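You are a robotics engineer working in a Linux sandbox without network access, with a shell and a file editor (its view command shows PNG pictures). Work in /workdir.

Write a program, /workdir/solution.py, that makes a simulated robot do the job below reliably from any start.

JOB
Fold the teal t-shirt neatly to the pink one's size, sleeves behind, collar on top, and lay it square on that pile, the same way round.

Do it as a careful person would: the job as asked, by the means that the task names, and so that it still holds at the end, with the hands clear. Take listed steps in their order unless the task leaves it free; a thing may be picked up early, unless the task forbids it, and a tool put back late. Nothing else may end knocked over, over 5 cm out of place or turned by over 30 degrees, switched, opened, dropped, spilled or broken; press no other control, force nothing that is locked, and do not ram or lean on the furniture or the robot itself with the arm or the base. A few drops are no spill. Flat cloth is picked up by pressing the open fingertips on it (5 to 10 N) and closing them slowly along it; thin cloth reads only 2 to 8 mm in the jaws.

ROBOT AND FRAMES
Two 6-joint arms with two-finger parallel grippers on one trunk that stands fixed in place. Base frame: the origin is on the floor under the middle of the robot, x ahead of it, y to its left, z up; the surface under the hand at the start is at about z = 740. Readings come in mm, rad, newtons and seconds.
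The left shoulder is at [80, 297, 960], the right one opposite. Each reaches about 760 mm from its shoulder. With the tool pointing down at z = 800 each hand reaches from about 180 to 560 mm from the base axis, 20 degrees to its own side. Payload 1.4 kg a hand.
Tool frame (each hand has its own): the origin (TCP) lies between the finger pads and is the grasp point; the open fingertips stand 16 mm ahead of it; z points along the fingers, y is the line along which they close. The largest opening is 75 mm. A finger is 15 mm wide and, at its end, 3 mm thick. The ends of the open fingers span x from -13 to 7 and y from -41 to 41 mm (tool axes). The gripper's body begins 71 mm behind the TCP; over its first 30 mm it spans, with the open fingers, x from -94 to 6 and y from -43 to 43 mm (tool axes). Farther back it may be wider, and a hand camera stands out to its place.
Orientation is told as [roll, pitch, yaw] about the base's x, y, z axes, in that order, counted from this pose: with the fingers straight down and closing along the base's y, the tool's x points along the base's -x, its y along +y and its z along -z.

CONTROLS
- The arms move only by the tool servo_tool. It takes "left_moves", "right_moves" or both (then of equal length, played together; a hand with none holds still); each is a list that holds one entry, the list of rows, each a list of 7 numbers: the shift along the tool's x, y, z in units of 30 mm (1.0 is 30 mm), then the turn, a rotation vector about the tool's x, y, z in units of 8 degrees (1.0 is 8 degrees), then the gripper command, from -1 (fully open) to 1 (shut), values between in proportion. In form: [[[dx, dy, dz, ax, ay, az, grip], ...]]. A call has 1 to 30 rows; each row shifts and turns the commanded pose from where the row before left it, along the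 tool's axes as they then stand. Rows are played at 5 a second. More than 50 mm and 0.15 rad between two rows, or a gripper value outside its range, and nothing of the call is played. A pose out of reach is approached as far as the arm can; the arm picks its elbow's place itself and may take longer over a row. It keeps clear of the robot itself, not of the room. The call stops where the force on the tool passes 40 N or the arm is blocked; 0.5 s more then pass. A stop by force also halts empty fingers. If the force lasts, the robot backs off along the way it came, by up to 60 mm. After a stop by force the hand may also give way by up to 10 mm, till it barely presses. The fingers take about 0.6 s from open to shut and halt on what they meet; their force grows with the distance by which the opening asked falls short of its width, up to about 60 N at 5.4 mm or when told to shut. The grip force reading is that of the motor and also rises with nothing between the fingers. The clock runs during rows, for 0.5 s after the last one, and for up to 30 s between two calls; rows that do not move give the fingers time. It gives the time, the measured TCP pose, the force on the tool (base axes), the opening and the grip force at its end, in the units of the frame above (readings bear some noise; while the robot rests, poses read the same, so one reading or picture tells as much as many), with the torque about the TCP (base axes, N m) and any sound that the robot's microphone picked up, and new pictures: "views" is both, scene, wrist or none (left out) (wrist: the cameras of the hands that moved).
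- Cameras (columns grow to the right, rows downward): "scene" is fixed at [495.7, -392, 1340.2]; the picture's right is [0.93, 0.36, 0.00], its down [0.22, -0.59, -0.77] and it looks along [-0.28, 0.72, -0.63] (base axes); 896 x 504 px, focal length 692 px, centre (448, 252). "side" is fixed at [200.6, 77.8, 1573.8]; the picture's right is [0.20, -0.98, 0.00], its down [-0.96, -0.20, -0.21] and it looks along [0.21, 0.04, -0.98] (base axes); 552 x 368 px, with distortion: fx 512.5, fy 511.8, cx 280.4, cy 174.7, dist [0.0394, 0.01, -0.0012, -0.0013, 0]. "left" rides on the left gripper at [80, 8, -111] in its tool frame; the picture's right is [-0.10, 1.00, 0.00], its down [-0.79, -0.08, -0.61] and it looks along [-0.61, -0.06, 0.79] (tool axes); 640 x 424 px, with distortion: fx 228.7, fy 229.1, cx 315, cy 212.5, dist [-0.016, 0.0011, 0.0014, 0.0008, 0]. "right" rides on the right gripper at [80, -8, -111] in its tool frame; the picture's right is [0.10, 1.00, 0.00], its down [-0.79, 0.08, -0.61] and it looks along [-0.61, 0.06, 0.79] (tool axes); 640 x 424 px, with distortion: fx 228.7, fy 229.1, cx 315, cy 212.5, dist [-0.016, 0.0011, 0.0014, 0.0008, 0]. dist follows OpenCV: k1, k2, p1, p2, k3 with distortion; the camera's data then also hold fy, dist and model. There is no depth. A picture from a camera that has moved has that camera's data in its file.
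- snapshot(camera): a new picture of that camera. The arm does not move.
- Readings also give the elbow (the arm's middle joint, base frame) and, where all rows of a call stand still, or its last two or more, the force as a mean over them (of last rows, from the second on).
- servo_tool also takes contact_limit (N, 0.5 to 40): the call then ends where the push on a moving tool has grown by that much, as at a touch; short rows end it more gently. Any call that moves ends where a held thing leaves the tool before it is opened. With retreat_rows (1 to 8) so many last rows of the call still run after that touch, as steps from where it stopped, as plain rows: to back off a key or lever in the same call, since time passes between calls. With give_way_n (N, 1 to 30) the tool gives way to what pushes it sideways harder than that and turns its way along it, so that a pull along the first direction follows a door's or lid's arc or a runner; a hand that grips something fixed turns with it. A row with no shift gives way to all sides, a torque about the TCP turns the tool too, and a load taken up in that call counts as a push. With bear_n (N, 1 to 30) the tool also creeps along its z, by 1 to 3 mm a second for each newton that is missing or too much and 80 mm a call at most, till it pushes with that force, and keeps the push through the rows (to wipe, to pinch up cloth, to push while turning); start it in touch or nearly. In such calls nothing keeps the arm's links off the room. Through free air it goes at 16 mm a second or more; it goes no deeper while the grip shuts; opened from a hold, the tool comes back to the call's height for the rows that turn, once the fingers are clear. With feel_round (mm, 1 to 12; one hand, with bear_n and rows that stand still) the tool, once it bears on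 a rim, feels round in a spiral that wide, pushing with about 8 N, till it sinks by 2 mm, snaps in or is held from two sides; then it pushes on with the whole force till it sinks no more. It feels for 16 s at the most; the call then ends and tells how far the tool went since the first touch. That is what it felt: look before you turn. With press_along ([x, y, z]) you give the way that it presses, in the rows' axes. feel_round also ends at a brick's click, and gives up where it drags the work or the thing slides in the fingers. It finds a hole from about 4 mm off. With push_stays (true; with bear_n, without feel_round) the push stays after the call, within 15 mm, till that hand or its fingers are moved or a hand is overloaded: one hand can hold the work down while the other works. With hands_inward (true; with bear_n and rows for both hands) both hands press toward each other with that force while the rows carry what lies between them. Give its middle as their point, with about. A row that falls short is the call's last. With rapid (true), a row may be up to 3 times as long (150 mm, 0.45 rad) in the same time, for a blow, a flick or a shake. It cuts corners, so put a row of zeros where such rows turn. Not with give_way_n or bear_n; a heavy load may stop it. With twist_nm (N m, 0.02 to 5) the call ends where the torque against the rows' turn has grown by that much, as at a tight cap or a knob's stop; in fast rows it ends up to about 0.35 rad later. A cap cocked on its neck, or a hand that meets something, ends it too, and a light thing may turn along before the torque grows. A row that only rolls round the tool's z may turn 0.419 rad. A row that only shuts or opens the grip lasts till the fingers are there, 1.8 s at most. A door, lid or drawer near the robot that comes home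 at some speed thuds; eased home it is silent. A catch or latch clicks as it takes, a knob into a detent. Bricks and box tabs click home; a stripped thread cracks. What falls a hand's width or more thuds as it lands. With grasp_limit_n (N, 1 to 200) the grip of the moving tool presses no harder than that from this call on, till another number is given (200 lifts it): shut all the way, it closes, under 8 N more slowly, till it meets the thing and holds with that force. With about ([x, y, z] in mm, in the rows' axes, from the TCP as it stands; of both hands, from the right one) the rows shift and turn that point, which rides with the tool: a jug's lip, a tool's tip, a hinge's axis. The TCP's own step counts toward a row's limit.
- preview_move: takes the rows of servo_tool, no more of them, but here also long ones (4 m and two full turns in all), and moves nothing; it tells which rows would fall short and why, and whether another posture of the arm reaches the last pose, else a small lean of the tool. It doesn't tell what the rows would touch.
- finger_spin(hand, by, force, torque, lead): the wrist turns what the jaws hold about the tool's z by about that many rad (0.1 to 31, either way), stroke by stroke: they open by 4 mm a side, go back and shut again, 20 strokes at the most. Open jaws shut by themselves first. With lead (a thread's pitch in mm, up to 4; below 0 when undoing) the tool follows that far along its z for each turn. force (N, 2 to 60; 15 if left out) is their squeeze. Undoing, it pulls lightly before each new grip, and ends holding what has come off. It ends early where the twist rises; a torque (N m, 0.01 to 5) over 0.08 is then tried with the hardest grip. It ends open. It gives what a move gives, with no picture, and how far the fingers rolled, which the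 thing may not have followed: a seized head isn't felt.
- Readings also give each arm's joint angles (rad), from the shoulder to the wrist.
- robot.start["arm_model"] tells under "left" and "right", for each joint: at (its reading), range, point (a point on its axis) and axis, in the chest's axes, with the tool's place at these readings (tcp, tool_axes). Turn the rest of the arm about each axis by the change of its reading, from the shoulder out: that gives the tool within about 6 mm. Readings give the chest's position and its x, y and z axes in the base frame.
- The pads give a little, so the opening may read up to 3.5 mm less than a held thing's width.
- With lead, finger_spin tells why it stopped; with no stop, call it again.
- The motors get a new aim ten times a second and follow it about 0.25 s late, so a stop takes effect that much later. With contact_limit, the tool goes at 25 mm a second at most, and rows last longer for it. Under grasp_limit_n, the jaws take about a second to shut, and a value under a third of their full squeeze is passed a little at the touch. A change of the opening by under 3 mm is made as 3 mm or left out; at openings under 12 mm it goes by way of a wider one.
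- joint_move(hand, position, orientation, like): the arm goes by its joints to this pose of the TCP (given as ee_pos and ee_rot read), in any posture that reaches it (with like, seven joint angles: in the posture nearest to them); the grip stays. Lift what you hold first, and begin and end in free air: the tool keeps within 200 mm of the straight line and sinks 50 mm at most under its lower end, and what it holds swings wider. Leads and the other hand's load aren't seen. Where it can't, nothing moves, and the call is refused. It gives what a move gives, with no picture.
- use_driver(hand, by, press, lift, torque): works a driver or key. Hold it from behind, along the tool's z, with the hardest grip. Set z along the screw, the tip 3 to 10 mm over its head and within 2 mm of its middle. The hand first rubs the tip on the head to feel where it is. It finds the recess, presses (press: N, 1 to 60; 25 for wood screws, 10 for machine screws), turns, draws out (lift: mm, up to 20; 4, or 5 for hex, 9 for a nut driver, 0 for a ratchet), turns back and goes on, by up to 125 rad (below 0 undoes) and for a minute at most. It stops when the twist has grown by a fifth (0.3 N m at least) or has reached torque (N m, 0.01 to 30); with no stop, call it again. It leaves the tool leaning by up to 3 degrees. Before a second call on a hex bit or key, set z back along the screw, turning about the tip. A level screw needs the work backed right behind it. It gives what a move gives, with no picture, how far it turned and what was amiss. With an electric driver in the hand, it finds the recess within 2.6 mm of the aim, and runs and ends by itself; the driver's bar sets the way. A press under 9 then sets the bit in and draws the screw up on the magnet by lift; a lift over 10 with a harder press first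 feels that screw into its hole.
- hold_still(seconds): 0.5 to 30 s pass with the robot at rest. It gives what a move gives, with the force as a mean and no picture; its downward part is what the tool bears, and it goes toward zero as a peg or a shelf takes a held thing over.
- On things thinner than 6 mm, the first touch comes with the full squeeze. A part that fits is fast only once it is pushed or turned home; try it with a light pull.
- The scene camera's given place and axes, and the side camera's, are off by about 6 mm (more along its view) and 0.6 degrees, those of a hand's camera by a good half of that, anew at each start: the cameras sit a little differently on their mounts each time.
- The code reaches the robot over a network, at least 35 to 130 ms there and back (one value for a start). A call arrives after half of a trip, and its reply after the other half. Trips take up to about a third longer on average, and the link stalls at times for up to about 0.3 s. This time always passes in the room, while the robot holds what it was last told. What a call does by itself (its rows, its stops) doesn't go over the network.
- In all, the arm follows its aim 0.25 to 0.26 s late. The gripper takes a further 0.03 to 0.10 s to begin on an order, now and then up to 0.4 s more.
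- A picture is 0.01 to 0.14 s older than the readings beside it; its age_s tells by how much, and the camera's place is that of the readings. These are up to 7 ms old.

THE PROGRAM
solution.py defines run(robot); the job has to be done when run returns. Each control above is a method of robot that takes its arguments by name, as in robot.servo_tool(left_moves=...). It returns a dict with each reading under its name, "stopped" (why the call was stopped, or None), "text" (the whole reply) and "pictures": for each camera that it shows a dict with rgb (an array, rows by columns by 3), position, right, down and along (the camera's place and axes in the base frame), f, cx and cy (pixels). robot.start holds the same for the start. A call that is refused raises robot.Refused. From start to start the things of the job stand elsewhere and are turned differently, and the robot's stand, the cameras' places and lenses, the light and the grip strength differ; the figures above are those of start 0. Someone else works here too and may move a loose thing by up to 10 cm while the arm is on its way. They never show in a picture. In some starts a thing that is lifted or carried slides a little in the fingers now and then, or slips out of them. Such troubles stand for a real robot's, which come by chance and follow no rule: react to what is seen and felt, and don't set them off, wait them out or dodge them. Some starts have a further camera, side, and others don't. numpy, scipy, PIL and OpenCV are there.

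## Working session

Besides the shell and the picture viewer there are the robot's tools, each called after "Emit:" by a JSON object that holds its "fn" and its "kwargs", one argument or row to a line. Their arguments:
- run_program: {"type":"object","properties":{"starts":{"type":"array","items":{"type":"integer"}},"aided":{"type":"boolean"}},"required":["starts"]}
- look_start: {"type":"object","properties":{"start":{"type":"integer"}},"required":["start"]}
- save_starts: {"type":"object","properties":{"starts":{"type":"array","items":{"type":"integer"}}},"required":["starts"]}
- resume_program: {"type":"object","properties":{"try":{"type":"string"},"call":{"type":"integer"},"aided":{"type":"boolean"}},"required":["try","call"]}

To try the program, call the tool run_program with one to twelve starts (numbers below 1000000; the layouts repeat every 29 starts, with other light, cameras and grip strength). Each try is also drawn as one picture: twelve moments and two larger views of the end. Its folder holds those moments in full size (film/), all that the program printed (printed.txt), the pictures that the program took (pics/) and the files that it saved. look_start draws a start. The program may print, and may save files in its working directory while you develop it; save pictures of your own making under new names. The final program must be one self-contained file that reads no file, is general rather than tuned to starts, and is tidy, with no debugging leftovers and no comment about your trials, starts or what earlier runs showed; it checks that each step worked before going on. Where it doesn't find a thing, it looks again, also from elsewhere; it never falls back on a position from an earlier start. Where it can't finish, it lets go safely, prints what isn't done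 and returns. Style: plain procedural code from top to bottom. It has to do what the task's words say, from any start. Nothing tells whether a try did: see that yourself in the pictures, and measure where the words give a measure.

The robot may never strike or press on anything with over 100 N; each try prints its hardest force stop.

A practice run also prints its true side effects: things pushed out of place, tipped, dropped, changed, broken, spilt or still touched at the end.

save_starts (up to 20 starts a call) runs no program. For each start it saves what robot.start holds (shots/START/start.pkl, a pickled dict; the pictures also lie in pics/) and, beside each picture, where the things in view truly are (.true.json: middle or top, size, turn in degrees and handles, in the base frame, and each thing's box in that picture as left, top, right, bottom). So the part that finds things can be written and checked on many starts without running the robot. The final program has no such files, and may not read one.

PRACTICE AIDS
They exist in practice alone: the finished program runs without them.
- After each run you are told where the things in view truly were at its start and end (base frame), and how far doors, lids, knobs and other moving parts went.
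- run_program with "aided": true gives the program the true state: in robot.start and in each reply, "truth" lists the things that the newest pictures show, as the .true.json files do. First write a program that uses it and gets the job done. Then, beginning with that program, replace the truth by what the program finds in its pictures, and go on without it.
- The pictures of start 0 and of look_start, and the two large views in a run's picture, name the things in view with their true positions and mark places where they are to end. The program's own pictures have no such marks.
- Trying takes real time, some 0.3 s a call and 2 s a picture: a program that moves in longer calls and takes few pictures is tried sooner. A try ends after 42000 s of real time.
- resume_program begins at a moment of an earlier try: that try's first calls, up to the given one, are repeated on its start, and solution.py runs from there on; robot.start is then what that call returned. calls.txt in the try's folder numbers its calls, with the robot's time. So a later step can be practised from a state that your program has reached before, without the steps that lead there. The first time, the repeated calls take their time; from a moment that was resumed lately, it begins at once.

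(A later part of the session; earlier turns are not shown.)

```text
truly, at the end (base frame, mm): teal t-shirt middle [367.0, -315.0, 791.0], its own corners (two of the hem, then the upper outer ends) [[476.0, -289.0, 783.0], [449.0, -391.0, 783.0], [355.0, -331.0, 782.0], [381.0, -340.0, 783.0]], the middle of its top edge [486.0, -307.0, 794.0], 28% lying open; white card box right front ear middle [212.0, -532.0, 741.0], turned to 0.0 degrees (shut 90.0, open 0.0); white card box right side middle [212.0, -623.0, 741.0], turned to 0.0 degrees (shut 90.0, open 0.0); white card box front wall middle [313.0, -533.0, 741.0], turned to -0.0 degrees (shut 90.0, open 0.0); white card box wall top middle [313.0, -510.0, 741.0], turned to 0.0 degrees (shut 90.0, open 0.0); white card box inner wall middle [313.0, -488.0, 741.0], turned to 0.0 degrees (shut 90.0, open 0.0); white card box middle [313.0, -623.0, 741.0], turned 180.0 degrees; white card box right back ear middle [212.0, -713.0, 741.0], turned to 0.0 degrees (shut 90.0, open 0.0); white card box back wall middle [313.0, -714.0, 741.0], turned to -0.0 degrees (shut 90.0, open 0.0); white card box left front ear middle [413.0, -532.0, 741.0], turned to 0.0 degrees (shut 90.0, open 0.0); white card box left side middle [413.0, -623.0, 741.0], turned to 0.0 degrees (shut 90.0, open 0.0); white card box right lid wing middle [222.0, -802.0, 741.0], turned to 0.0 degrees (shut 90.0, open 0.0); white card box left back ear middle [413.0, -713.0, 741.0], turned to 0.0 degrees (shut 90.0, open 0.0); brown heat tape middle [483.0, -520.0, 748.0], turned -90.0 degrees; white card box lid middle [313.0, -800.0, 741.0], turned to 0.0 degrees (shut 90.0, open 0.0); blue tin middle [483.0, -610.0, 748.0], turned -90.0 degrees
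truly, parts that move: white card box inner wall turns from 90 (shut) to 0 (open) degrees: 0 at the start, 0 to 0 on the way, 0 at the end; white card box wall top turns from 90 (shut) to 0 (open) degrees: 0 at the start, 0 to 0 on the way, 0 at the end; white card box front wall turns from 90 (shut) to 0 (open) degrees: -0 at the start, -0 to -0 on the way, -0 at the end; white card box left front ear turns from 90 (shut) to 0 (open) degrees: 0 at the start, 0 to 0 on the way, 0 at the end; white card box right front ear turns from 90 (shut) to 0 (open) degrees: 0 at the start, 0 to 0 on the way, 0 at the end; white card box right side turns from 90 (shut) to 0 (open) degrees: 0 at the start, 0 to 0 on the way, 0 at the end; white card box back wall turns from 90 (shut) to 0 (open) degrees: -0 at the start, -0 to -0 on the way, -0 at the end; white card box right back ear turns from 90 (shut) to 0 (open) degrees: 0 at the start, 0 to 0 on the way, 0 at the end
beyond the far, left, near and right edge: [-10.   0.  13.  31.]

start 11: the program ran to its end; ended at 104 s after 63 calls; force stops 0; side effects: none; picture: runs/013_start11/film.png
truly, at the start (base frame, mm): teal t-shirt middle [462.0, 153.0, 742.0], its own corners (two of the hem, then the upper outer ends) [[204.0, 337.0, 742.0], [201.0, -27.0, 743.0], [586.0, -123.0, 743.0], [591.0, 426.0, 743.0]], the middle of its top edge [686.0, 151.0, 742.0], 100% lying open; folded pink t-shirt middle [379.0, -293.0, 771.0], turned -88.0 degrees; folded grey t-shirt middle [377.0, -288.0, 750.0], turned -90.0 degrees
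truly, at the end (base frame, mm): teal t-shirt middle [367.0, -297.0, 796.0], its own corners (two of the hem, then the upper outer ends) [[480.0, -249.0, 783.0], [464.0, -323.0, 783.0], [365.0, -277.0, 782.0], [399.0, -320.0, 793.0]], the middle of its top edge [480.0, -265.0, 792.0], 27% lying open; white card box right front ear middle [262.0, -532.0, 741.0], turned to 0.0 degrees (shut 90.0, open 0.0); white card box right side middle [262.0, -623.0, 741.0], turned to 0.0 degrees (shut 90.0, open 0.0); white card box front wall middle [363.0, -533.0, 741.0], turned to -0.0 degrees (shut 90.0, open 0.0); white card box wall top middle [363.0, -510.0, 741.0], turned to 0.0 degrees (shut 90.0, open 0.0); white card box inner wall middle [363.0, -488.0, 741.0], turned to 0.0 degrees (shut 90.0, open 0.0); white card box middle [363.0, -623.0, 741.0], turned 180.0 degrees; white card box right back ear middle [262.0, -713.0, 741.0], turned to 0.0 degrees (shut 90.0, open 0.0); white card box back wall middle [363.0, -714.0, 741.0], turned to -0.0 degrees (shut 90.0, open 0.0); white card box left front ear middle [463.0, -532.0, 741.0], turned to 0.0 degrees (shut 90.0, open 0.0); white card box left side middle [463.0, -623.0, 741.0], turned to 0.0 degrees (shut 90.0, open 0.0); folded pink t-shirt middle [379.0, -293.0, 771.0], turned -88.0 degrees; folded grey t-shirt middle [377.0, -288.0, 750.0], turned -90.0 degrees; white card box right lid wing middle [272.0, -802.0, 741.0], turned to 0.0 degrees (shut 90.0, open 0.0); brown heat tape middle [533.0, -520.0, 748.0], turned -90.0 degrees; white card box left back ear middle [463.0, -713.0, 741.0], turned to 0.0 degrees (shut 90.0, open 0.0)
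truly, parts that move: white card box inner wall turns from 90 (shut) to 0 (open) degrees: 0 at the start, 0 to 0 on the way, 0 at the end; white card box left front ear turns from 90 (shut) to 0 (open) degrees: 0 at the start, 0 to 0 on the way, 0 at the end; white card box wall top turns from 90 (shut) to 0 (open) degrees: 0 at the start, 0 to 0 on the way, 0 at the end; white card box front wall turns from 90 (shut) to 0 (open) degrees: -0 at the start, -0 to -0 on the way, -0 at the end; white card box right front ear turns from 90 (shut) to 0 (open) degrees: 0 at the start, 0 to 0 on the way, 0 at the end; white card box right side turns from 90 (shut) to 0 (open) degrees: 0 at the start, 0 to 0 on the way, 0 at the end; white card box right back ear turns from 90 (shut) to 0 (open) degrees: 0 at the start, 0 to 0 on the way, 0 at the end; white card box back wall turns from 90 (shut) to 0 (open) degrees: -0 at the start, -0 to -0 on the way, -0 at the end
beyond the far, left, near and right edge: [-3. 11.  4. 40.]
```

```bash
cd /workdir; ls; ls dev src; cp -r src dev/src_013 2>/dev/null; wc -l src/*; python3 dev/fin.py 013
```

```text
dev
pics
runs
shots
solution.py
src
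start0
summ.py
dev:
base.py
clear.py
coll.py
collfit.py
collfit2.py
dry.py
dry2.py
dry3.py
e1.py
e2.py
e3.py
e4.py
e5.py
fin.py
kin.py
lib1.py
mid.py
mk.sh
mont.py
pt.py
s1.py
src_010
src_011
src_012
t1.py
t10.py
t2.py
t3.py
t4.py
t5.py
t6.py
t7.py
t8.py
t9.py
topp.py
topv.py
var.py
vis.py
x_dev.py
x_lib.py

src:
a_head.py
b_kin.py
c_move.py
d_see.py
e_job.py
   47 src/a_head.py
  137 src/b_kin.py
   73 src/c_move.py
  189 src/d_see.py
  224 src/e_job.py
  670 total
```

```bash
cd /workdir; cat src/a_head.py src/b_kin.py src/c_move.py
```

```text
"""Folds the teal t-shirt and lays it on the pile of folded shirts.

Both hands lift the shirt by its right fold line and lay it down to and fro, which tucks both sides and
sleeves behind. They then lift that strip by its middle and lay it, halved, on the pile. Every grasp and
the lay on the pile are aimed by the camera of the hand that does them.

Lengths are in mm and angles in degrees. A frame on the table is (x, y, heading); on a shirt, u runs from
the hem to the collar and v to the left. A hand's aim is (x, y, z, yaw, tilt) of its fingertips.
"""
import cv2
import numpy as np
from scipy.optimize import least_squares
from scipy.spatial import cKDTree
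from scipy.spatial.transform import Rotation as Rot, Slerp

LEFT, RIGHT = HANDS = ('left', 'right')
SIDE = {LEFT: 1.0, RIGHT: -1.0}
MOUNT = {hand: np.array([60, 300 * SIDE[hand], 960]) for hand in HANDS}
DOWN = np.diag([-1.0, 1.0, -1.0])       # tool axes with the fingers straight down
TIP = 16.0                              # fingertips ahead of the TCP
TABLE = 740.0
CLOTH = TABLE + 2                       # top of the flat shirt
STRIP = TABLE + 8                       # rim of the shirt with its sides folded
PILE_RIM = TABLE + 31                   # middle of the top shirt's rounded edge
PILE_TOP = TABLE + 41
CORNER = np.array([50.0, -700.0])       # where pictures from above begin
TEAL = np.array([-0.57, -0.02])         # the shirt's tints in white light

HALF_SHIRT = [(0, 182), (292, 183), (293, 189), (281, 218), (286, 226), (377, 281), (386, 277), (447, 177),
              (466, 133), (485, 80), (500, 57), (491, 42), (487, 28), (484, 0)]
SHIRT = np.array(HALF_SHIRT + [(u, -v) for u, v in HALF_SHIRT[-2::-1]], float)
COLLAR_TIP = np.array([500.0, -57])     # the right one

HALVED = np.array([(0, 182), (250, 182), (250, -182), (0, -182)], float)

OVERVIEW = {LEFT: np.array([305.0, 150, 1000, -12, 0, 0]), RIGHT: np.array([280.0, -100, 1000, 8, -5, 0])}
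PINCH = 42                              # opening from which the cloth is pinched up
MIDDLE = 250
WIDE = 155
SPAN = {LEFT: 25, RIGHT: 192}
NARROWER = 4
TAUT = 3
TURN = 8
LAND = 60
SWING = 110
REACH = 780
SPEED = 110


# ---------------------------------------------------------------- arm geometry

def heading(degrees):
    return np.array([np.cos(np.radians(degrees)), np.sin(np.radians(degrees))])


def aim_at(spot, z, yaw, tilt=0, roll=0):
    return np.array([*spot, z, yaw, tilt, roll], float)


def tool_axes(yaw, tilt, roll):
    """Tool turned by yaw about the vertical, its fingers pointing ahead by tilt and to the right by roll."""
    return Rot.from_euler('ZXY', [yaw, -roll, -tilt], degrees=True).as_matrix() @ DOWN


def outward(hand, point):
    """The level direction from the hand's shoulder to the point."""
    way = np.r_[point[:2] - MOUNT[hand][:2], 0]
    return way / np.linalg.norm(way)


def arm_axes(hand, tip, axes):
    """As columns: the directions along and across the arm; and the axes of the wrist's three joints."""
    out = outward(hand, tip - (166 + TIP) * axes[:, 2] - 44 * axes[:, 0])
    across = np.array([-out[1], out[0], 0])
    front = np.cross(axes[:, 2], across)
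    return np.c_[out, across], np.c_[across, front / np.linalg.norm(front), axes[:, 2]]


def misreading(rig, hand, tip, axes):
    """The shift and the turn that take a pose as it is read to the true one."""
    level, wrist = arm_axes(hand, tip, axes)
    errors = rig['errors'][hand]
    return level @ errors['shift'], Rot.from_rotvec(wrist @ errors['turn'], degrees=True).as_matrix()


def room(hand, tip, axes):
    """How far (about in rad) each of these tool axes, with the fingertips at tip, is from the arm's limits."""
    x, z = axes[:, :, 0], axes[:, :, 2]
    wrist = tip - (166 + TIP) * z - 44 * x - MOUNT[hand]
    turn = np.arctan2(wrist[:, 1], wrist[:, 0])
    out = np.c_[np.cos(turn), np.sin(turn), 0 * turn]
    sideways = np.arcsin(np.clip(np.cross(out, z)[:, 2], -1, 1))
    pitch = np.arctan2((z * out).sum(1), z[:, 2]) % (2 * np.pi)
    ahead = (wrist * out).sum(1) - 20 - 74 * np.sin(pitch)
    up = wrist[:, 2] - 74 * np.cos(pitch)
    stretch = (ahead ** 2 + up ** 2 - 264 ** 2 - 252.3 ** 2) / (2 * 264 * 252.3)
    bend = np.arccos(np.clip(stretch, -1, 1))
    shoulder = np.arctan2(ahead, up) - np.arctan2(252.3 * np.sin(bend), 264 + 252.3 * np.cos(bend))
    nod = pitch - shoulder - bend - 0.24
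    front = np.cos(pitch)[:, None] * out - np.sin(pitch)[:, None] * [0, 0, 1]
    roll = np.arctan2((np.cross(front, x) * z).sum(1), (front * x).sum(1))
    joints = [3 * (0.97 - stretch), 2.76 - bend, 1.5 - abs(nod), 1.45 - abs(sideways), 2.0 - abs(roll)]
    bulk = np.array([[80, 0, -127], [-75, 20, -101], [-75, -20, -101], [-10, 25, -101], [-10, -25, -101]])
    points = tip + np.einsum('nij,kj->nki', axes, bulk)
    stand = np.maximum(points[..., 0] - 182, points[..., 2] - 865) - [8, 31, 31, 23, 23]
    return np.min(joints + [stand.min(1) / 100], axis=0)


def posture(hand, tip, wanted, before):
    """Tool axes within reach that are nearest to those wanted: leaned along the arm and turned as little as may be."""
    if room(hand, tip, wanted[None])[0] > 0.03:
        return wanted
    lean, sway, turn = (a.ravel() for a in np.meshgrid(np.arange(-20, 96, 3.0), np.arange(-24, 25, 6.0), np.arange(-48, 49, 8.0)))
    x, y, _ = outward(hand, tip)
    axes = (Rot.from_rotvec(np.outer(lean, [y, -x, 0]) + np.outer(sway, [x, y, 0]), degrees=True)
            * Rot.from_rotvec(np.outer(turn, [0, 0, 1]), degrees=True)).as_matrix() @ wanted
    jump = np.degrees(np.arccos(np.clip((np.einsum('nij,ij->n', axes, before) - 1) / 2, -1, 1)))
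    cost = lean ** 2 + 2 * sway ** 2 + 2 * turn ** 2 + jump ** 2 + 1e6 * np.maximum(0.03 - room(hand, tip, axes), 0)
    return axes[cost.argmin()]


def as_read(rig, hand, aim):
    """The fingertips' place and the tool's axes as they will be read when the hand is truly at aim."""
    tip, axes = np.array(aim[:3], float), tool_axes(*aim[3:])
    shift, turn = misreading(rig, hand, tip, axes)
    return tip - shift, turn.T @ axes


def least_tilt(rig, hand, spot, yaw):
    """The smallest tilt with which the hand reaches this spot of the table at ease."""
    for tilt in range(46):
        tip, axes = as_read(rig, hand, aim_at(spot, TABLE, yaw, tilt))
        if room(hand, tip, axes[None])[0] > 0.06:
            break
    return tilt


def read_pose(rig, hand):
    """Where the fingertips are read to be, and the tool's axes."""
    axes = Rot.from_euler('xyz', rig['now'][hand + '_ee_rot']).as_matrix() @ DOWN
    return np.array(rig['now'][hand + '_ee_pos']) + TIP * axes[:, 2], axes


def fingertips(rig, hand):
    tip, axes = read_pose(rig, hand)
    return tip + misreading(rig, hand, tip, axes)[0]


def grip_value(opening):
    return float(np.clip(1 - opening / 37.5, -1, 1))


def plan(rig, keys, speed):
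    """Poses, row by row, through keys, each of which maps the hands that move to their aims; and each key's row."""
    hands = list(keys[0])
    tips = {h: [read_pose(rig, h)[0]] for h in hands}
    axes = {h: [read_pose(rig, h)[1]] for h in hands}
    last = {h: np.r_[fingertips(rig, h), rig['aim'][h][3:]] for h in hands}
    marks = []
    for key in keys:
        change = {h: np.array(key[h], float) - last[h] for h in hands}
        steps = int(max(np.abs(change[h] * [1, 1, 1, 2, 2, 2]).max() for h in hands) / 35) + 1
        for h in hands:
            for share in np.arange(1, steps + 1) / steps:
                tip, wanted = as_read(rig, h, last[h] + share * change[h])
                tips[h].append(tip)
                axes[h].append(posture(h, tip, wanted, axes[h][-1]))
            last[h] = np.array(key[h], float)
        marks.append(len(tips[hands[0]]) - 1)
    turns = {h: Rot.from_matrix(axes[h]) for h in hands}
    effort = np.max([np.linalg.norm(np.diff(tips[h], axis=0), axis=1) / (speed / 5) for h in hands]
                    + [(turns[h][:-1].inv() * turns[h][1:]).magnitude() / 0.13 for h in hands], axis=0)
    clock = np.r_[0, np.cumsum(effort + 1e-6)]
    pace = np.r_[0, 0.5, np.ones(int(clock[-1])), 0.5]
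    times = np.minimum(np.cumsum(pace) / pace.sum(), 1) * clock[-1]
    path = {h: (np.array([np.interp(times, clock, c) for c in np.transpose(tips[h])]).T,
                Slerp(clock, turns[h])(times).as_matrix()) for h in hands}
    return path, np.searchsorted(times, clock[marks] - 1e-6)


def rows_along(tips, axes, opening):
    shifts = np.einsum('nij,ni->nj', axes[:-1], np.diff(tips - TIP * axes[:, :, 2], axis=0)) / 30
    turns = Rot.from_matrix(axes[:-1].transpose(0, 2, 1) @ axes[1:]).as_rotvec(degrees=True) / 8
    return np.c_[shifts, turns, np.full(len(shifts), grip_value(opening))].tolist()


# ---------------------------------------------------------------- moving

class Trouble(Exception):
    """A step of the job did not work."""


def play(rig, rows, **options):
    rig['now'] = rig['robot'].servo_tool(**{hand + '_moves': [rows[hand]] for hand in rows}, **options)


def holds(rig, hand):
    return rig['opening'][hand] == 0 and 1.2 < rig['now'][hand + '_grip_width'] < 12


def glide(rig, keys, speed=220, watch=True):
    """Moves the hands through keys, and makes sure that those which hold the shirt keep it."""
    holding = [hand for hand in HANDS if holds(rig, hand) and (watch or hand not in keys[0])]
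    for _ in range(3):
        path, marks = plan(rig, keys, speed)
        for first in range(0, marks[-1], 30):
            part = slice(first, first + 31)
            play(rig, {h: rows_along(tips[part], axes[part], rig['opening'][h]) for h, (tips, axes) in path.items()})
            lost = [hand for hand in holding if not holds(rig, hand)]
            if rig['now']['stopped'] or lost:
                break
        row = first + np.argmin(sum(np.linalg.norm(path[h][0][part] - read_pose(rig, h)[0], axis=1) for h in path))
        reached = min(np.searchsorted(marks, row), len(keys) - 1)
        rig['aim'].update({h: np.array(keys[reached if rig['now']['stopped'] or lost else -1][h], float) for h in path})
        if lost:
            raise Trouble('the shirt slipped out of the %s hand' % lost[0])
        if not rig['now']['stopped']:
            return
        if 'left the tool' not in rig['now']['stopped']:
            break
        keys = keys[reached:]
    raise Trouble('an arm was stopped: ' + rig['now']['stopped'])


def shift(rig, hands, steps, watch=True):
    """Moves the hands by steps, each counted from where they are now."""
    tips = {h: fingertips(rig, h) for h in hands}
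    glide(rig, [{h: (*(tips[h] + step), *rig['aim'][h][3:]) for h in hands} for step in steps], 125, watch)


def skid(rig, hand):
    """The way, in the tool's axes, by which the soft arm lets the fingertips skid under the pinching force."""
    tip, axes = read_pose(rig, hand)
    out = outward(hand, tip)
    return (5 + 36 * (axes[:, 2] @ out)) * out @ axes


def bear(rig, hands, openings, against_skid=0.0):
    """Presses the fingertips straight down while the fingers go through the openings."""
    downs = {h: -read_pose(rig, h)[1][2] for h in hands}
    together = np.ptp(list(downs.values()), axis=0).max() < 0.25
    for group in [hands] if together else [[h] for h in hands]:
        steps = {h: -against_skid * skid(rig, h) / 30 / len(openings) for h in group}
        rows = {h: [[*(steps[h] + [0.01 * (-1) ** i, 0, 0]).tolist(), 0, 0, 0, grip_value(opening)]
                    for i, opening in enumerate(openings)] for h in group}
        play(rig, rows, bear_n=6, press_along=np.mean([downs[h] for h in group], axis=0).tolist())


def set_fingers(rig, hands, opening):
    rig['opening'].update({h: opening for h in hands})
    play(rig, {h: [[0, 0, 0, 0, 0, 0, grip_value(opening)]] * 2 for h in hands})


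def let_go(rig, hands, away=(0, 0)):
    """Opens the fingers just enough and draws them off the cloth, a little toward away and then up."""
    set_fingers(rig, hands, 22)
    shift(rig, hands, [(*away, 12), (*away, 70)])
```

```bash
cd /workdir; cat src/d_see.py
```

```text
# ---------------------------------------------------------------- seeing

def place(frame, points):
    """Points given in a frame on the table, in the base frame."""
    cos, sin = heading(frame[2])
    return np.asarray(points, float)[..., :2] @ [[cos, sin], [-sin, cos]] + frame[:2]


def within(frame, points):
    """Points given in the base frame, in a frame on the table."""
    cos, sin = heading(frame[2])
    return (np.asarray(points, float)[..., :2] - frame[:2]) @ [[cos, -sin], [sin, cos]]


def along_outline(corners, z):
    """Points 1 mm apart round a polygon, at the height z."""
    ring = np.vstack([corners, corners[:1]])
    way = np.r_[0, np.cumsum(np.linalg.norm(np.diff(ring, axis=0), axis=1))]
    at = np.arange(0, way[-1])
    return np.c_[np.interp(at, way, ring[:, 0]), np.interp(at, way, ring[:, 1]), np.full(len(at), z)]


OUTLINE = along_outline(SHIRT, CLOTH)
HALVED_OUTLINE = along_outline(HALVED, CLOTH + 2)


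def tints(rgb):
    """Red and blue against green, as logarithms, so that shade does not change them."""
    shade = np.log(cv2.GaussianBlur(rgb.astype(np.float32), (0, 0), 1.0) + 6)
    return shade[..., [0, 2]] - shade[..., [1]]


def colour_cast(picture):
    """How far a camera's colours are off, as the teal shirt shows it."""
    tint = tints(picture['rgb']).reshape(-1, 2)
    teal = tint[tint[:, 0] < -0.38]
    return np.median(teal, axis=0) - TEAL if len(teal) > 2000 else np.zeros(2)


def to_pixels(view, points):
    seen = (points - view['position']) @ view['axes'].T
    return seen[:, :2] / np.maximum(seen[:, 2:], 1.0) * np.diag(view['lens'])[:2] + view['lens'][:2, 2]


def to_level(view, pixels, z):
    rays = np.c_[pixels, np.ones(len(pixels))] @ np.linalg.inv(view['lens']).T @ view['axes']
    return view['position'] + rays * (z - view['position'][2]) / np.minimum(rays[:, 2:], -1e-3)


def read_picture(picture, cast):
    """A picture without its lens distortion, sorted into colours."""
    lens = np.array([[picture['f'], 0, picture['cx']], [0, picture.get('fy', picture['f']), picture['cy']], [0, 0, 1]])
    rgb = cv2.undistort(picture['rgb'], lens, np.array(picture.get('dist', np.zeros(5)), float))
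    red, blue = np.moveaxis(tints(rgb) - cast, -1, 0)
    sure = (red < -0.38) & (abs(blue) < 0.15)
    teal = (red < -0.2) & grown(sure, 3)
    position = np.array(picture['position'], float)
    return dict(lens=lens, position=position, pivot=position, free=np.ones_like(teal), teal=teal,
                axes=np.array([picture['right'], picture['down'], picture['along']], float),
                wood=(red > 0.04) & (red < 0.42) & (blue < -0.16),
                pink=(red + blue > 0.12) & (blue > -0.1) & (red < 0.6) & (rgb[..., 0] > 70))


def gripper_mask(view, tip, axes, opening):
    """The part of a hand camera's picture that its gripper may hide."""
    ends = [(x, y * (opening / 2 + 7), 4) for x in (-17, 11) for y in (-1, 1)]
    body = [(x, y * 54, z) for x in (-96, 10) for y in (-1, 1) for z in (-75, -117)]
    hull = cv2.convexHull(to_pixels(view, tip + np.array(ends + body) @ axes.T).astype(np.int32))
    return cv2.fillConvexPoly(np.zeros(view['teal'].shape, np.uint8), hull, 1) > 0


def grown(mask, pixels):
    return cv2.dilate(mask.astype(np.uint8), np.ones((2 * pixels + 1, 2 * pixels + 1))) > 0


def displaced(view, turn, shift):
    """The view with its camera turned about the pivot and shifted."""
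    pivot = view['pivot'] + shift
    return dict(view, axes=view['axes'] @ turn.T, pivot=pivot, position=pivot + turn @ (view['position'] - view['pivot']))


def leaned(view, lean):
    """The view with its camera turned about the x and y axes by lean[:2], and raised by lean[2]."""
    return displaced(view, Rot.from_rotvec([*lean[:2], 0], degrees=True).as_matrix(), [0, 0, lean[2]])


def rim_of(inside, outside):
    """Pixels on the rim of the patches of inside where outside borders them, and the rim's normals there."""
    soft = cv2.GaussianBlur(inside.astype(np.float32), (0, 0), 1.5)
    rims = cv2.findContours((soft > 0.5).astype(np.uint8), cv2.RETR_LIST, cv2.CHAIN_APPROX_NONE)[0]
    pixels = np.vstack([np.zeros((0, 2), int)] + [rim[:, 0] for rim in rims if len(rim) > 30])
    pixels = pixels[np.pad(grown(outside, 4)[3:-3, 3:-3], 3)[pixels[:, 1], pixels[:, 0]]]
    slope = np.dstack(np.gradient(soft)[::-1])[pixels[:, 1], pixels[:, 0]]
    normals = -slope / (np.linalg.norm(slope, axis=1, keepdims=True) + 1e-6)
    return pixels + 0.5 * normals, normals


def from_above(view, picture, z, step):
    """The picture as seen from above on the level z: cell (i, j) lies at step * (i, j) + CORNER."""
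    cells = np.moveaxis(np.mgrid[:int(900 / step), :int(1300 / step)], 0, -1)
    points = np.c_[(step * cells + CORNER).reshape(-1, 2), np.full(cells.size // 2, z)]
    pixels = to_pixels(view, points).reshape(cells.shape).astype(np.float32)
    return cv2.remap(picture.astype(np.float32), pixels, None, cv2.INTER_LINEAR)


def largest_patch(view, mask, z):
    """Points 2 mm apart that fill the hull of the mask's largest patch on the level z."""
    top = (from_above(view, mask, z, 2) > 0.5).astype(np.uint8)
    rims = cv2.findContours(cv2.morphologyEx(top, cv2.MORPH_OPEN, np.ones((3, 3))), cv2.RETR_EXTERNAL, cv2.CHAIN_APPROX_SIMPLE)[0]
    patch = np.zeros_like(top)
    if rims:
        cv2.fillPoly(patch, [cv2.convexHull(max(rims, key=cv2.contourArea))], 1)
    return 2.0 * np.argwhere(patch) + CORNER


def measure(patch, near):
    """The frame in the middle of a four-sided patch, headed about along near; its length, and its widths along it."""
    edge = cv2.minAreaRect(patch.astype(np.float32))[2]
    frame = np.r_[patch.mean(0), near + (edge - near + 45) % 90 - 45]
    for _ in range(3):
        u, v = within(frame, patch).T
        bands = np.linspace(u.min() + 45, u.max() - 45, 9)
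        sides = np.array([(v[abs(u - band) < 3].min(), v[abs(u - band) < 3].max()) for band in bands])
        slope, offset = np.polyfit(bands, sides.mean(1), 1)
        frame = np.r_[place(frame, [(u.min() + u.max()) / 2, offset]), frame[2] + np.degrees(slope)]
    return frame, np.ptp(u), np.ptp(sides, axis=1)


def flat_rim(view):
    return rim_of(view['teal'], view['wood'])


def pile_rim(view):
    return rim_of(view['pink'], ~grown(view['teal'] | ~view['free'], 9))


def model_of(view, rim, frame, z):
    """A rim as points in the frame, to find the same thing again from elsewhere."""
    points = within(frame, to_level(view, rim[0], z))
    return np.c_[points, np.full(len(points), z)]


def match(view, rim, model, frame, doubt=1.0):
    """Lays the model's points on the rim. The camera may lean a little, the more the greater the doubt about it.

    Returns the model's frame, the lean, and the share of the model in view that has met the rim.
    """
    pixels, normals = rim
    if len(pixels) < 60:
        return np.array(frame), np.zeros(3), 0.0

    def drawn(guess, points):
        return to_pixels(leaned(view, guess[3:]), np.c_[place(guess, points), points[:, 2]])

    def misses(guess, points, weight):
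        return np.r_[weight * ((drawn(guess, points) - pixels) * normals).sum(1), (guess - start) / leeway]

    guess = start = np.r_[frame, 0, 0, 0].astype(float)
    leeway = np.r_[10, 10, 3, doubt * np.array([0.05, 0.05, 0.3])]
    for reach in (25, 25, 18, 12, 8, 8, 5, 3, 2, 2):
        gaps, nearest = cKDTree(drawn(guess, model)).query(pixels)
        guess = least_squares(misses, guess, args=(model[nearest], 1 / (1 + (gaps / reach) ** 2)), max_nfev=4).x
    spots = drawn(guess, model)
    inside = spots[(spots > 0).all(1) & (spots < np.array(view['free'].shape[::-1]) - 1).all(1)]
    inside = inside[view['free'][inside[:, 1].astype(int), inside[:, 0].astype(int)]]
    return guess[:3], guess[3:], (cKDTree(pixels).query(inside)[0] < 3).sum() / max(len(inside), 150)


def search_shirt(view, model, headings, doubt=1.0):
    """The best match of the flat shirt's outline, or of a model that is the upper part of it, anywhere in view."""
    top = from_above(view, view['teal'] * 1.0 - view['wood'], CLOTH, 5)
    cells = 5.0 * np.moveaxis(np.mgrid[-70:71, -70:71], 0, -1)
    rim, fits = flat_rim(view), []
    for angle in headings:
        frame = np.r_[-300 * heading(angle), angle]
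        shape = cv2.fillPoly(np.zeros(cells.shape[:2], np.uint8), [(place(frame, SHIRT)[:, ::-1] / 5 + 70).round().astype(np.int32)], 1)
        stencil = (2.0 * shape - grown(shape, 8)) * (within(frame, cells)[..., 0] > model[:, 0].min() - 40)
        score = cv2.filter2D(top, -1, stencil.astype(np.float32), borderType=cv2.BORDER_CONSTANT)
        frame[:2] += 5.0 * np.array(np.unravel_index(score.argmax(), score.shape)) + CORNER
        fits.append(match(view, rim, model, frame, doubt))
    return max(fits, key=lambda fit: fit[2])


def stirred(before, after):
    """Whether the shirt has moved between two pictures of a fixed camera."""
    changed = before['teal'] & after['wood'] | before['wood'] & after['teal']
    return (~grown(~changed, 4)).sum() > 150
```

```bash
cd /workdir; cat src/e_job.py; cat dev/x_dev.py dev/var.py dev/mk.sh dev/fin.py
```

```text
# ---------------------------------------------------------------- looking for things

def look(rig, camera):
    """A new picture; that of a hand's camera with the known errors of the arm's readings taken out."""
    view = read_picture(rig['robot'].snapshot(camera=camera)['pictures'][camera], rig['cast'][camera])
    if camera not in HANDS:
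        return view
    tip, axes = read_pose(rig, camera)
    view.update(pivot=tip, free=~gripper_mask(view, tip, axes, rig['now'][camera + '_grip_width']))
    shift, turn = misreading(rig, camera, tip, axes)
    return displaced(view, turn, shift + [0, 0, rig['errors'][camera]['height']])


def overview(rig, hands, step=(0, 0)):
    rig['opening'].update({h: 22 for h in hands})
    glide(rig, [{h: OVERVIEW[h] + aim_at(step, 0, 0) for h in hands}])


def calibrate(rig):
    """Finds the flat shirt with all cameras. Its known shape tells by how much each arm's readings are off."""
    for step in ((0, 0), (70, 60), (20, -90)):
        overview(rig, HANDS, step)
        fits = {h: search_shirt(look(rig, h), OUTLINE, range(-40, 41, 10), 10) for h in HANDS}
        if min(met for _, _, met in fits.values()) > 0.75:
            break
    else:
        raise Trouble('I do not see the teal t-shirt lying flat')
    frames = [frame for frame, _, _ in fits.values()]
    guess = np.mean(frames, axis=0)
    fixed = []
    for camera in set(rig['cast']) - set(HANDS):
        view = look(rig, camera)
        frame, _, met = match(view, flat_rim(view), OUTLINE, guess, 2)
        if met > 0.35 and abs(frame[2] - guess[2]) < 10 and np.linalg.norm(frame[:2] - guess[:2]) < 50:
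            fixed.append(frame)
    angle = np.mean(fixed or frames, axis=0)[2]
    middle = np.mean([place(frame, (200, 0)) for frame in frames + fixed], axis=0)
    shirt = np.r_[middle - 200 * heading(angle), angle]
    for hand, (frame, lean, _) in fits.items():
        tip, axes = read_pose(rig, hand)
        level, wrist = arm_axes(hand, tip, axes)
        turn = Rot.from_rotvec([0, 0, angle - frame[2]], degrees=True) * Rot.from_rotvec([*lean[:2], 0], degrees=True)
        rig['errors'][hand] = dict(shift=(place(shirt, within(frame, tip)) - tip[:2]) @ level[:2], height=lean[2],
                                   turn=np.linalg.solve(wrist, turn.as_rotvec(degrees=True)))
    return shirt


def find_shirt(rig):
    """The frame of the shirt while it lies flat."""
    for step in ((0, 0), (70, 60), (20, -90)):
        overview(rig, HANDS, step)
        frame, _, met = max((search_shirt(look(rig, h), OUTLINE, range(-40, 41, 10)) for h in HANDS), key=lambda fit: fit[2])
        if met > 0.6:
            return frame
    raise Trouble('I do not see the teal t-shirt lying flat')


def beside_pile(rig, middle):
    """The right hand's picture from where it has the whole pile in view."""
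    glide(rig, [{RIGHT: aim_at((max(0.7 * middle[0] + 47, 250), middle[1] + 215), 1005, -4, -4)}])
    return look(rig, RIGHT)


def spot_pile(rig):
    """Roughly the middle of the pink shirt."""
    for step in ((0, 0), (110, -110), (0, -280)):
        overview(rig, [RIGHT], step)
        view = look(rig, RIGHT)
        patch = largest_patch(view, view['pink'], PILE_RIM)
        if len(patch) > 4000:
            return patch.mean(0)
    raise Trouble('I do not see the pink t-shirt')


def find_pile(rig, middle):
    """The pink shirt's frame, size and outline; it is looked for first about the given middle."""
    for _ in range(4):
        view = beside_pile(rig, middle)
        patch = largest_patch(view, view['pink'], PILE_RIM)
        if len(patch) < 4000:
            middle = spot_pile(rig)
            continue
        frame, length, widths = measure(patch, 0)
        model = model_of(view, pile_rim(view), frame, PILE_RIM)
        model = model[(abs(model[:, :2]) < np.array([length, widths.max()]) / 2 + 12).all(1)]
        if len(np.unique(np.arctan2(model[:, 1], model[:, 0]) // 0.1)) > 53 and np.linalg.norm(frame[:2] - middle) < 20:
            return dict(frame=frame, length=length, width=widths.max(), model=model)
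        middle = frame[:2]
    raise Trouble('I do not see the whole of the pink t-shirt')


# ---------------------------------------------------------------- the job

def pinch(rig, grips):
    """Pinches the cloth up at grips, (x, y, yaw, tilt) for each hand; tells whether it was there and is held."""
    hands = list(grips)
    before = look(rig, 'scene')

    def over(height):
        return {h: aim_at((x, y), TABLE + height, yaw, tilt) for h, (x, y, yaw, tilt) in grips.items()}

    rig['opening'].update({h: PINCH for h in hands})
    glide(rig, [over(90), over(40)])
    if not stirred(before, look(rig, 'scene')):
        glide(rig, [over(17)], 100)
        bear(rig, hands, [PINCH] * 8, 0.4)
        bear(rig, hands, [*range(PINCH - 4, 7, -4), 0, 0, 0], 0.9)
        set_fingers(rig, hands, 0)
        shift(rig, hands, [(0, 0, 50)], watch=False)
        if all(holds(rig, h) for h in hands):
            return True
        glide(rig, [over(22)], 100, watch=False)
        set_fingers(rig, hands, 22)
    shift(rig, hands, [(0, 0, 90)])
    return False


def take_middle(rig, shirt):
    """Both hands pinch the flat shirt half way up, near its sides."""
    def grip(hand, frame):
        spot, yaw = place(frame, (MIDDLE, SIDE[hand] * WIDE)), frame[2] + {LEFT: -80, RIGHT: 70}[hand]
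        return (*spot, yaw, least_tilt(rig, hand, spot, yaw))

    for _ in range(4):
        glide(rig, [{h: aim_at(grip(h, shirt)[:2], TABLE + 130, *grip(h, shirt)[2:]) for h in HANDS}])
        views = {h: look(rig, h) for h in HANDS}
        fits = {h: match(view, flat_rim(view), OUTLINE, shirt) for h, view in views.items()}
        if min(met for _, _, met in fits.values()) > 0.5 and pinch(rig, {h: grip(h, fits[h][0]) for h in HANDS}):
            return
        shirt = find_shirt(rig)
    raise Trouble('I could not pick up the shirt')


def halve(rig, crease):
    """Hangs the shirt from its middle and lays it down toward the robot, so that its lower half ends up behind."""
    def key(frame, u, height):
        return {h: aim_at(place(frame, (u, SIDE[h] * (WIDE + TAUT))), TABLE + height, frame[2] + {LEFT: -80, RIGHT: 70}[h], 5) for h in HANDS}

    middle = np.mean([fingertips(rig, h)[:2] for h in HANDS], axis=0)
    above = np.r_[place(crease, (MIDDLE + 12, 0)), crease[2]]
    start = np.r_[middle, crease[2]]
    glide(rig, [key(start + 0.15 * (above - start), 0, 170), key(start + 0.5 * (above - start), 0, 275), key(above, 0, 285)], 140)
    glide(rig, [key(crease, u, height) for u, height in ((MIDDLE + 5, 242), (170, 165), (98, 97), (20, 40), (0, 15))], 120)
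    let_go(rig, HANDS, -15 * heading(crease[2]))


def take_side(rig, crease, fold):
    """Both hands pinch the halved shirt on its left fold line, the left one at the crease."""
    for _ in range(4):
        glide(rig, [{LEFT: OVERVIEW[LEFT] - aim_at((20, 20), 0, 0), RIGHT: aim_at((330, -220), 980, 20)}])
        view = look(rig, LEFT)
        crease, _, met = match(view, flat_rim(view), HALVED_OUTLINE, crease)
        spot = place(crease, (SPAN[LEFT], fold))
        if pinch(rig, {LEFT: (*spot, crease[2] - 8, 8)}):
            break
    else:
        raise Trouble('I could not pick up the halved shirt')
    glide(rig, [{LEFT: aim_at(spot, TABLE + 35, crease[2] - 8, 12, 55)}], 125)
    for _ in range(4):
        spot, yaw = place(crease, (SPAN[RIGHT] - 3, fold)), crease[2] + 25
        tilt = least_tilt(rig, RIGHT, spot, yaw)
        glide(rig, [{RIGHT: aim_at(spot - (0, 120), TABLE + 170, yaw, tilt)}, {RIGHT: aim_at(spot - (0, 10), TABLE + 110, yaw, tilt)}])
        view = look(rig, RIGHT)
        match(view, flat_rim(view), HALVED_OUTLINE, crease)
        if pinch(rig, {RIGHT: (*spot, yaw, tilt)}):
            return crease
    raise Trouble('I could not pick up the shoulder')


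def lay_on_pile(rig, crease, pile, fold):
    """Hangs the halved shirt from its left fold line and lays it on the pile to and fro, so that both sides end up behind."""
    near = -pile['length'] / 2
    frame = pile['frame']
    along = {LEFT: near + SPAN[LEFT] - TAUT / 2, RIGHT: near + SPAN[RIGHT] + TAUT / 2}
    swing = next(v for v in range(-SWING, 0, 2) if np.linalg.norm(place(frame, (along[LEFT], v)) - MOUNT[LEFT][:2]) < REACH)
    x, y = place(frame, (along[LEFT], swing)) - MOUNT[LEFT][:2]
    inward = min(np.degrees(np.arccos(1 - (REACH - np.hypot(x, y)) / 300)), 30)
    stretched = (-inward / 2, np.degrees(np.arctan2(y, x)) + 90 - inward / 2, 90)
    high = {LEFT: (0, 12, 82), RIGHT: (frame[2] + 25, 52, -15)}
    far = {LEFT: stretched, RIGHT: (frame[2] + 25, 48, -15)}
    back = {LEFT: (frame[2] - 8, 8, 62), RIGHT: (frame[2] + 25, 22, -20)}
    low = {LEFT: (frame[2] - 8, 6, 40), RIGHT: (frame[2] + 25, 12, -10)}

    def key(v, height, turns):
        return {h: aim_at(place(frame, (along[h], v)), PILE_TOP + height, *turns[h]) for h in HANDS}

    def between(way, turned, z):
        start, end = rig['aim'], key(LAND, 400, high)
        return {h: np.r_[start[h][:2] + way * (end[h] - start[h])[:2], z, start[h][3:] + turned * (end[h] - start[h])[3:]] for h in HANDS}

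    glide(rig, [between(0.05, 0.3, TABLE + 170), between(0.2, 0.8, TABLE + 350), between(0.45, 1, PILE_TOP + 400), between(1, 1, PILE_TOP + 400)], 125)
    turn = 2 * fold + TURN
    glide(rig, [key(LAND, 388, high), key(LAND - 8, 365, high), key(-25, 292, high), key(swing, 392 - LAND + swing, far), key(swing, turn - 22, far)], SPEED)
    glide(rig, [key(18, fold - 12, back), key(fold - 22, 35, low), key(fold - 7, 18, low)], SPEED)
    let_go(rig, HANDS, 22 * heading(frame[2] + 90))


def check_result(rig, pile):
    glide(rig, [{LEFT: aim_at((305, 50), 950, -12, 0, 20)}, {LEFT: OVERVIEW[LEFT]}])
    view = beside_pile(rig, pile['frame'][:2])
    patch = within(pile['frame'], largest_patch(view, view['teal'], PILE_TOP + 8))
    beyond = np.r_[patch.max(0), -patch.min(0)] - np.tile([pile['length'], pile['width']], 2) / 2
    print('beyond the far, left, near and right edge:', beyond.round())


def run(robot):
    rig = dict(robot=robot, now=robot.start, opening={h: 75 for h in HANDS}, aim={h: np.zeros(6) for h in HANDS},
               errors={h: dict(shift=np.zeros(2), turn=np.zeros(3), height=0.0) for h in HANDS},
               cast={camera: colour_cast(picture) for camera, picture in robot.start['pictures'].items()})
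    try:
        shirt = calibrate(rig)
        pile = find_pile(rig, spot_pile(rig))
        fold = (pile['width'] - NARROWER) / 2
        beside = max(place(pile['frame'], (u, pile['width'] / 2))[1] for u in (-120, 120)) + 185
        crease = np.array([290, np.clip(beside, -10, 30), 0])
        take_middle(rig, shirt)
        halve(rig, crease)
        crease = take_side(rig, crease, fold)
        lay_on_pile(rig, crease, pile, fold)
        check_result(rig, pile)
    except Trouble as trouble:
        print('Not done:', trouble)


# ---- dev logging (not part of the final program)
import os, time, traceback, sys, pickle
np.set_printoptions(precision=1, suppress=True, linewidth=200)
LOG = open('log.txt', 'w'); T0 = time.time(); N = [0]; RIG = []
def log(*a): LOG.write(' '.join(str(x) for x in a) + '\n'); LOG.flush()
def start_number(): return int(os.environ.get('DRY') or os.getcwd().split('start')[-1])
def stage():
    names = [f.name for f in traceback.extract_stack()]; names = names[names.index("run") + 2:] if 'run' in names else names
    return '/'.join(n for n in dict.fromkeys(names) if n not in ('stage', 'play', 'glide', 'match', 'run', 'look', 'logged', '<dictcomp>', 'servo_tool'))[:30]
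_play, _match, _look, _run, _measure, _stirred = play, match, look, run, measure, stirred
def true_teal(r):
    for t in r.get('truth', []):
        if 'teal' in t['name']: log('   TRUE', np.array(t['own_corners']).astype(int).tolist(), t['neck'], t['top_z'], 'wall %.0f' % (time.time() - T0))
def play(rig, rows, **kw):
    RIG[:] = [rig]
    st = stage(); extra = (st in SHOW) and 'bear_n' not in kw
    _play(rig, rows, **kw, **({'views': 'both'} if extra else {})); r = rig['now']; N[0] += 1
    for h in rows:
        log('%3d %-26s t=%.1f %s' % (N[0], st, r['clock'], h[0]), fingertips(rig, h), np.degrees(r[h + '_ee_rot']).round(), 'F', np.array(r[h + '_ft_force']).round(), 'w', r[h + '_grip_width'], r[h + '_grasp_force'], r['stopped'] or '')
    for l in r['text'].split('\n'):
        if 'reach' in l or 'sound' in l or 'left the' in l: log('   !!', l[:200])
    if extra:
        true_teal(r)
        if 'side' in rig['cast'] and st.startswith('lay_on_pile'): rig['robot'].snapshot(camera='side'); N[0] += 1
SHOW = ('lay_on_pile', 'halve', 'halve/let_go/shift', 'take_side/pinch/set_fingers')
def look(rig, camera):
    N[0] += 1; v = _look(rig, camera)
    if not os.environ.get('DRY'): pickle.dump({k: v[k] for k in ('lens', 'position', 'pivot', 'axes')}, open('view_%03d_%s.pkl' % (N[0], camera), 'wb'))
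    return v
def match(view, rim, model, frame, *a):
    r = _match(view, rim, model, frame, *a)
    if 'search' in [f.name[:6] for f in traceback.extract_stack()]: return r
    log('    match', stage(), 'frame', r[0], 'moved', r[0] - frame, 'lean', r[1], 'met %.2f' % r[2], len(rim[0])); return r
def stirred(a, b):
    log('    stirred', [int((~grown(~(a['teal'] & b['wood'] | a['wood'] & b['teal']), k)).sum()) for k in (0, 2, 4)]); return _stirred(a, b)
_search = search_shirt
def search_shirt(*a):
    r = _search(*a); log('    search', stage(), r[0], 'lean', r[1], 'met %.2f' % r[2]); return r
def measure(patch, near):
    r = _measure(patch, near); log('    measure', stage(), r[0], 'len %.0f' % r[1], r[2].round()); return r
def logged(f):
    def logged(rig, *a):
        r = f(rig, *a); log('  =', f.__name__, {k: v for k, v in r.items() if k != 'model'} if isinstance(r, dict) else r, rig['errors'] if f.__name__ == 'calibrate' else '', a[0] if f.__name__ == 'pinch' and print is None else ''); return r
    return logged
calibrate, find_pile = (logged(f) for f in (calibrate, find_pile))
_pinch = pinch
def pinch(rig, grips):
    log('  grips', {h: np.array(g) for h, g in grips.items()}); return _pinch(rig, grips)
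def run(robot):
    v = VAR.get(start_number(), {}); globals().update(v); log('VAR', v)
    _run(robot)
    if not os.environ.get('DRY'):
        rig = RIG[0]
        if not any(holds(rig, h) for h in HANDS) and 'PILE' in globals(): final_views(rig)
        for cam in ('scene', 'side'):
            if cam in robot.start['pictures']: true_teal(robot.snapshot(camera=cam))
_check = check_result
def check_result(rig, pile):
    globals()['PILE'] = pile; return _check(rig, pile)
def final_views(rig):
    f = PILE['frame']
    glide(rig, [{RIGHT: aim_at(place(f, (0, -25)), 1040, f[2] + 88, 0)}]); look(rig, RIGHT)
    glide(rig, [{RIGHT: aim_at((230, -540), 1000, 0, 0), LEFT: aim_at(place(f, (0, 190)), 900, f[2] - 90, 15)}]); look(rig, LEFT)
    glide(rig, [{LEFT: aim_at((300, 300), 1000, 0, 0)}])
VAR = {8: dict(SWING=110), 18: dict(SWING=90), 28: dict(SWING=76), 13: dict(SWING=110), 23: dict(SWING=110, WIDE=140), 27: dict(SWING=90, WIDE=168),
       17: dict(SWING=110, LAND=75), 20: dict(SWING=110), 25: dict(SWING=90, SPEED=170), 9: dict(SWING=120, LAND=75), 4: dict(SWING=90, LAND=45), 11: dict(SWING=100, SPEED=170)}
cd /workdir; cat src/a_head.py src/b_kin.py src/c_move.py src/d_see.py src/e_job.py dev/x_dev.py dev/var.py > solution.py
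"""final views of a batch: python3 dev/fin.py BATCH [which] ; which: top(-1 right) / beside(-2 right) / left"""
import sys, glob, pickle, re; sys.path.insert(0,'/workdir/dev')
from vis import *
def corrected(path):
    c=load(path); d=path.split('/pics/')[0]; cam=path.split('_')[-1][:-4]
    views=sorted(glob.glob(f'{d}/view_*_{cam}.pkl')); best=None
    for v in views:
        v=pickle.load(open(v,'rb')); e=np.linalg.norm(v['position']-c['position'])+100*np.abs(v['axes']-cam_axes(c)).max()
        if best is None or e<best[0]+1e-9: best=(e,v)
    if best and best[0]<45: v=best[1]; c=dict(c,position=v['position'],right=v['axes'][0],down=v['axes'][1],along=v['axes'][2])
    return c
def frame_of(d):
    l=[l for l in open(d+'/log.txt') if '= find_pile' in l][-1]; return np.array(re.search(r"'frame': array\(\[(.*?)\]",l).group(1).split(','),float)
def view(path,f,z=795,R=190,s=0.8):
    c=corrected(path); a=np.radians(f[2]); U,V=np.meshgrid(np.arange(R,-R,-s),np.arange(R,-R,-s),indexing='ij')
    X=f[0]+U*np.cos(a)-V*np.sin(a); Y=f[1]+U*np.sin(a)+V*np.cos(a)
    uv=project(c,np.stack([X,Y,np.full_like(X,z)],-1)).astype(np.float32)
    im=np.ascontiguousarray(cv2.remap(c['rgb'],uv[...,0],uv[...,1],cv2.INTER_CUBIC)[:,:,::-1])
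    cv2.rectangle(im,(int((R-107)/s),int((R-121)/s)),(int((R+107)/s),int((R+121)/s)),(255,255,255),1)
    cv2.putText(im,path.split('runs/')[-1].split('/pics')[0]+' '+open(path.split('/pics')[0]+'/log.txt').readline()[4:-1].replace("'",''),(4,14),0,0.5,(0,255,255),1); return im
def grid(ims,n,out):
    ims=ims+[ims[0]*0]*(-len(ims)%n); cv2.imwrite(out,np.vstack([np.hstack(ims[i:i+n]) for i in range(0,len(ims),n)]))
if __name__=='__main__':
    ds=sorted(glob.glob(f'/workdir/runs/{sys.argv[1]}_start*'),key=lambda d:int(d.split('start')[-1]))
    grid([view(sorted(glob.glob(d+'/pics/*_right.png'))[-1],frame_of(d)) for d in ds],4,'/tmp/top.png')
    def raw(d,cam,k,box):
        im=cv2.imread(sorted(glob.glob(d+f'/pics/*_{cam}.png'))[k])[box]; im=cv2.resize(im,None,fx=475/im.shape[1],fy=475/im.shape[1],interpolation=cv2.INTER_CUBIC); cv2.putText(im,d.split('/')[-1],(4,14),0,0.5,(0,255,255),1); return im
    grid([raw(d,'left',-1,np.s_[0:300,100:540]) for d in ds],4,'/tmp/left.png')
    grid([raw(d,'right',-2,np.s_[20:300,0:320]) for d in ds],4,'/tmp/beside.png')
```

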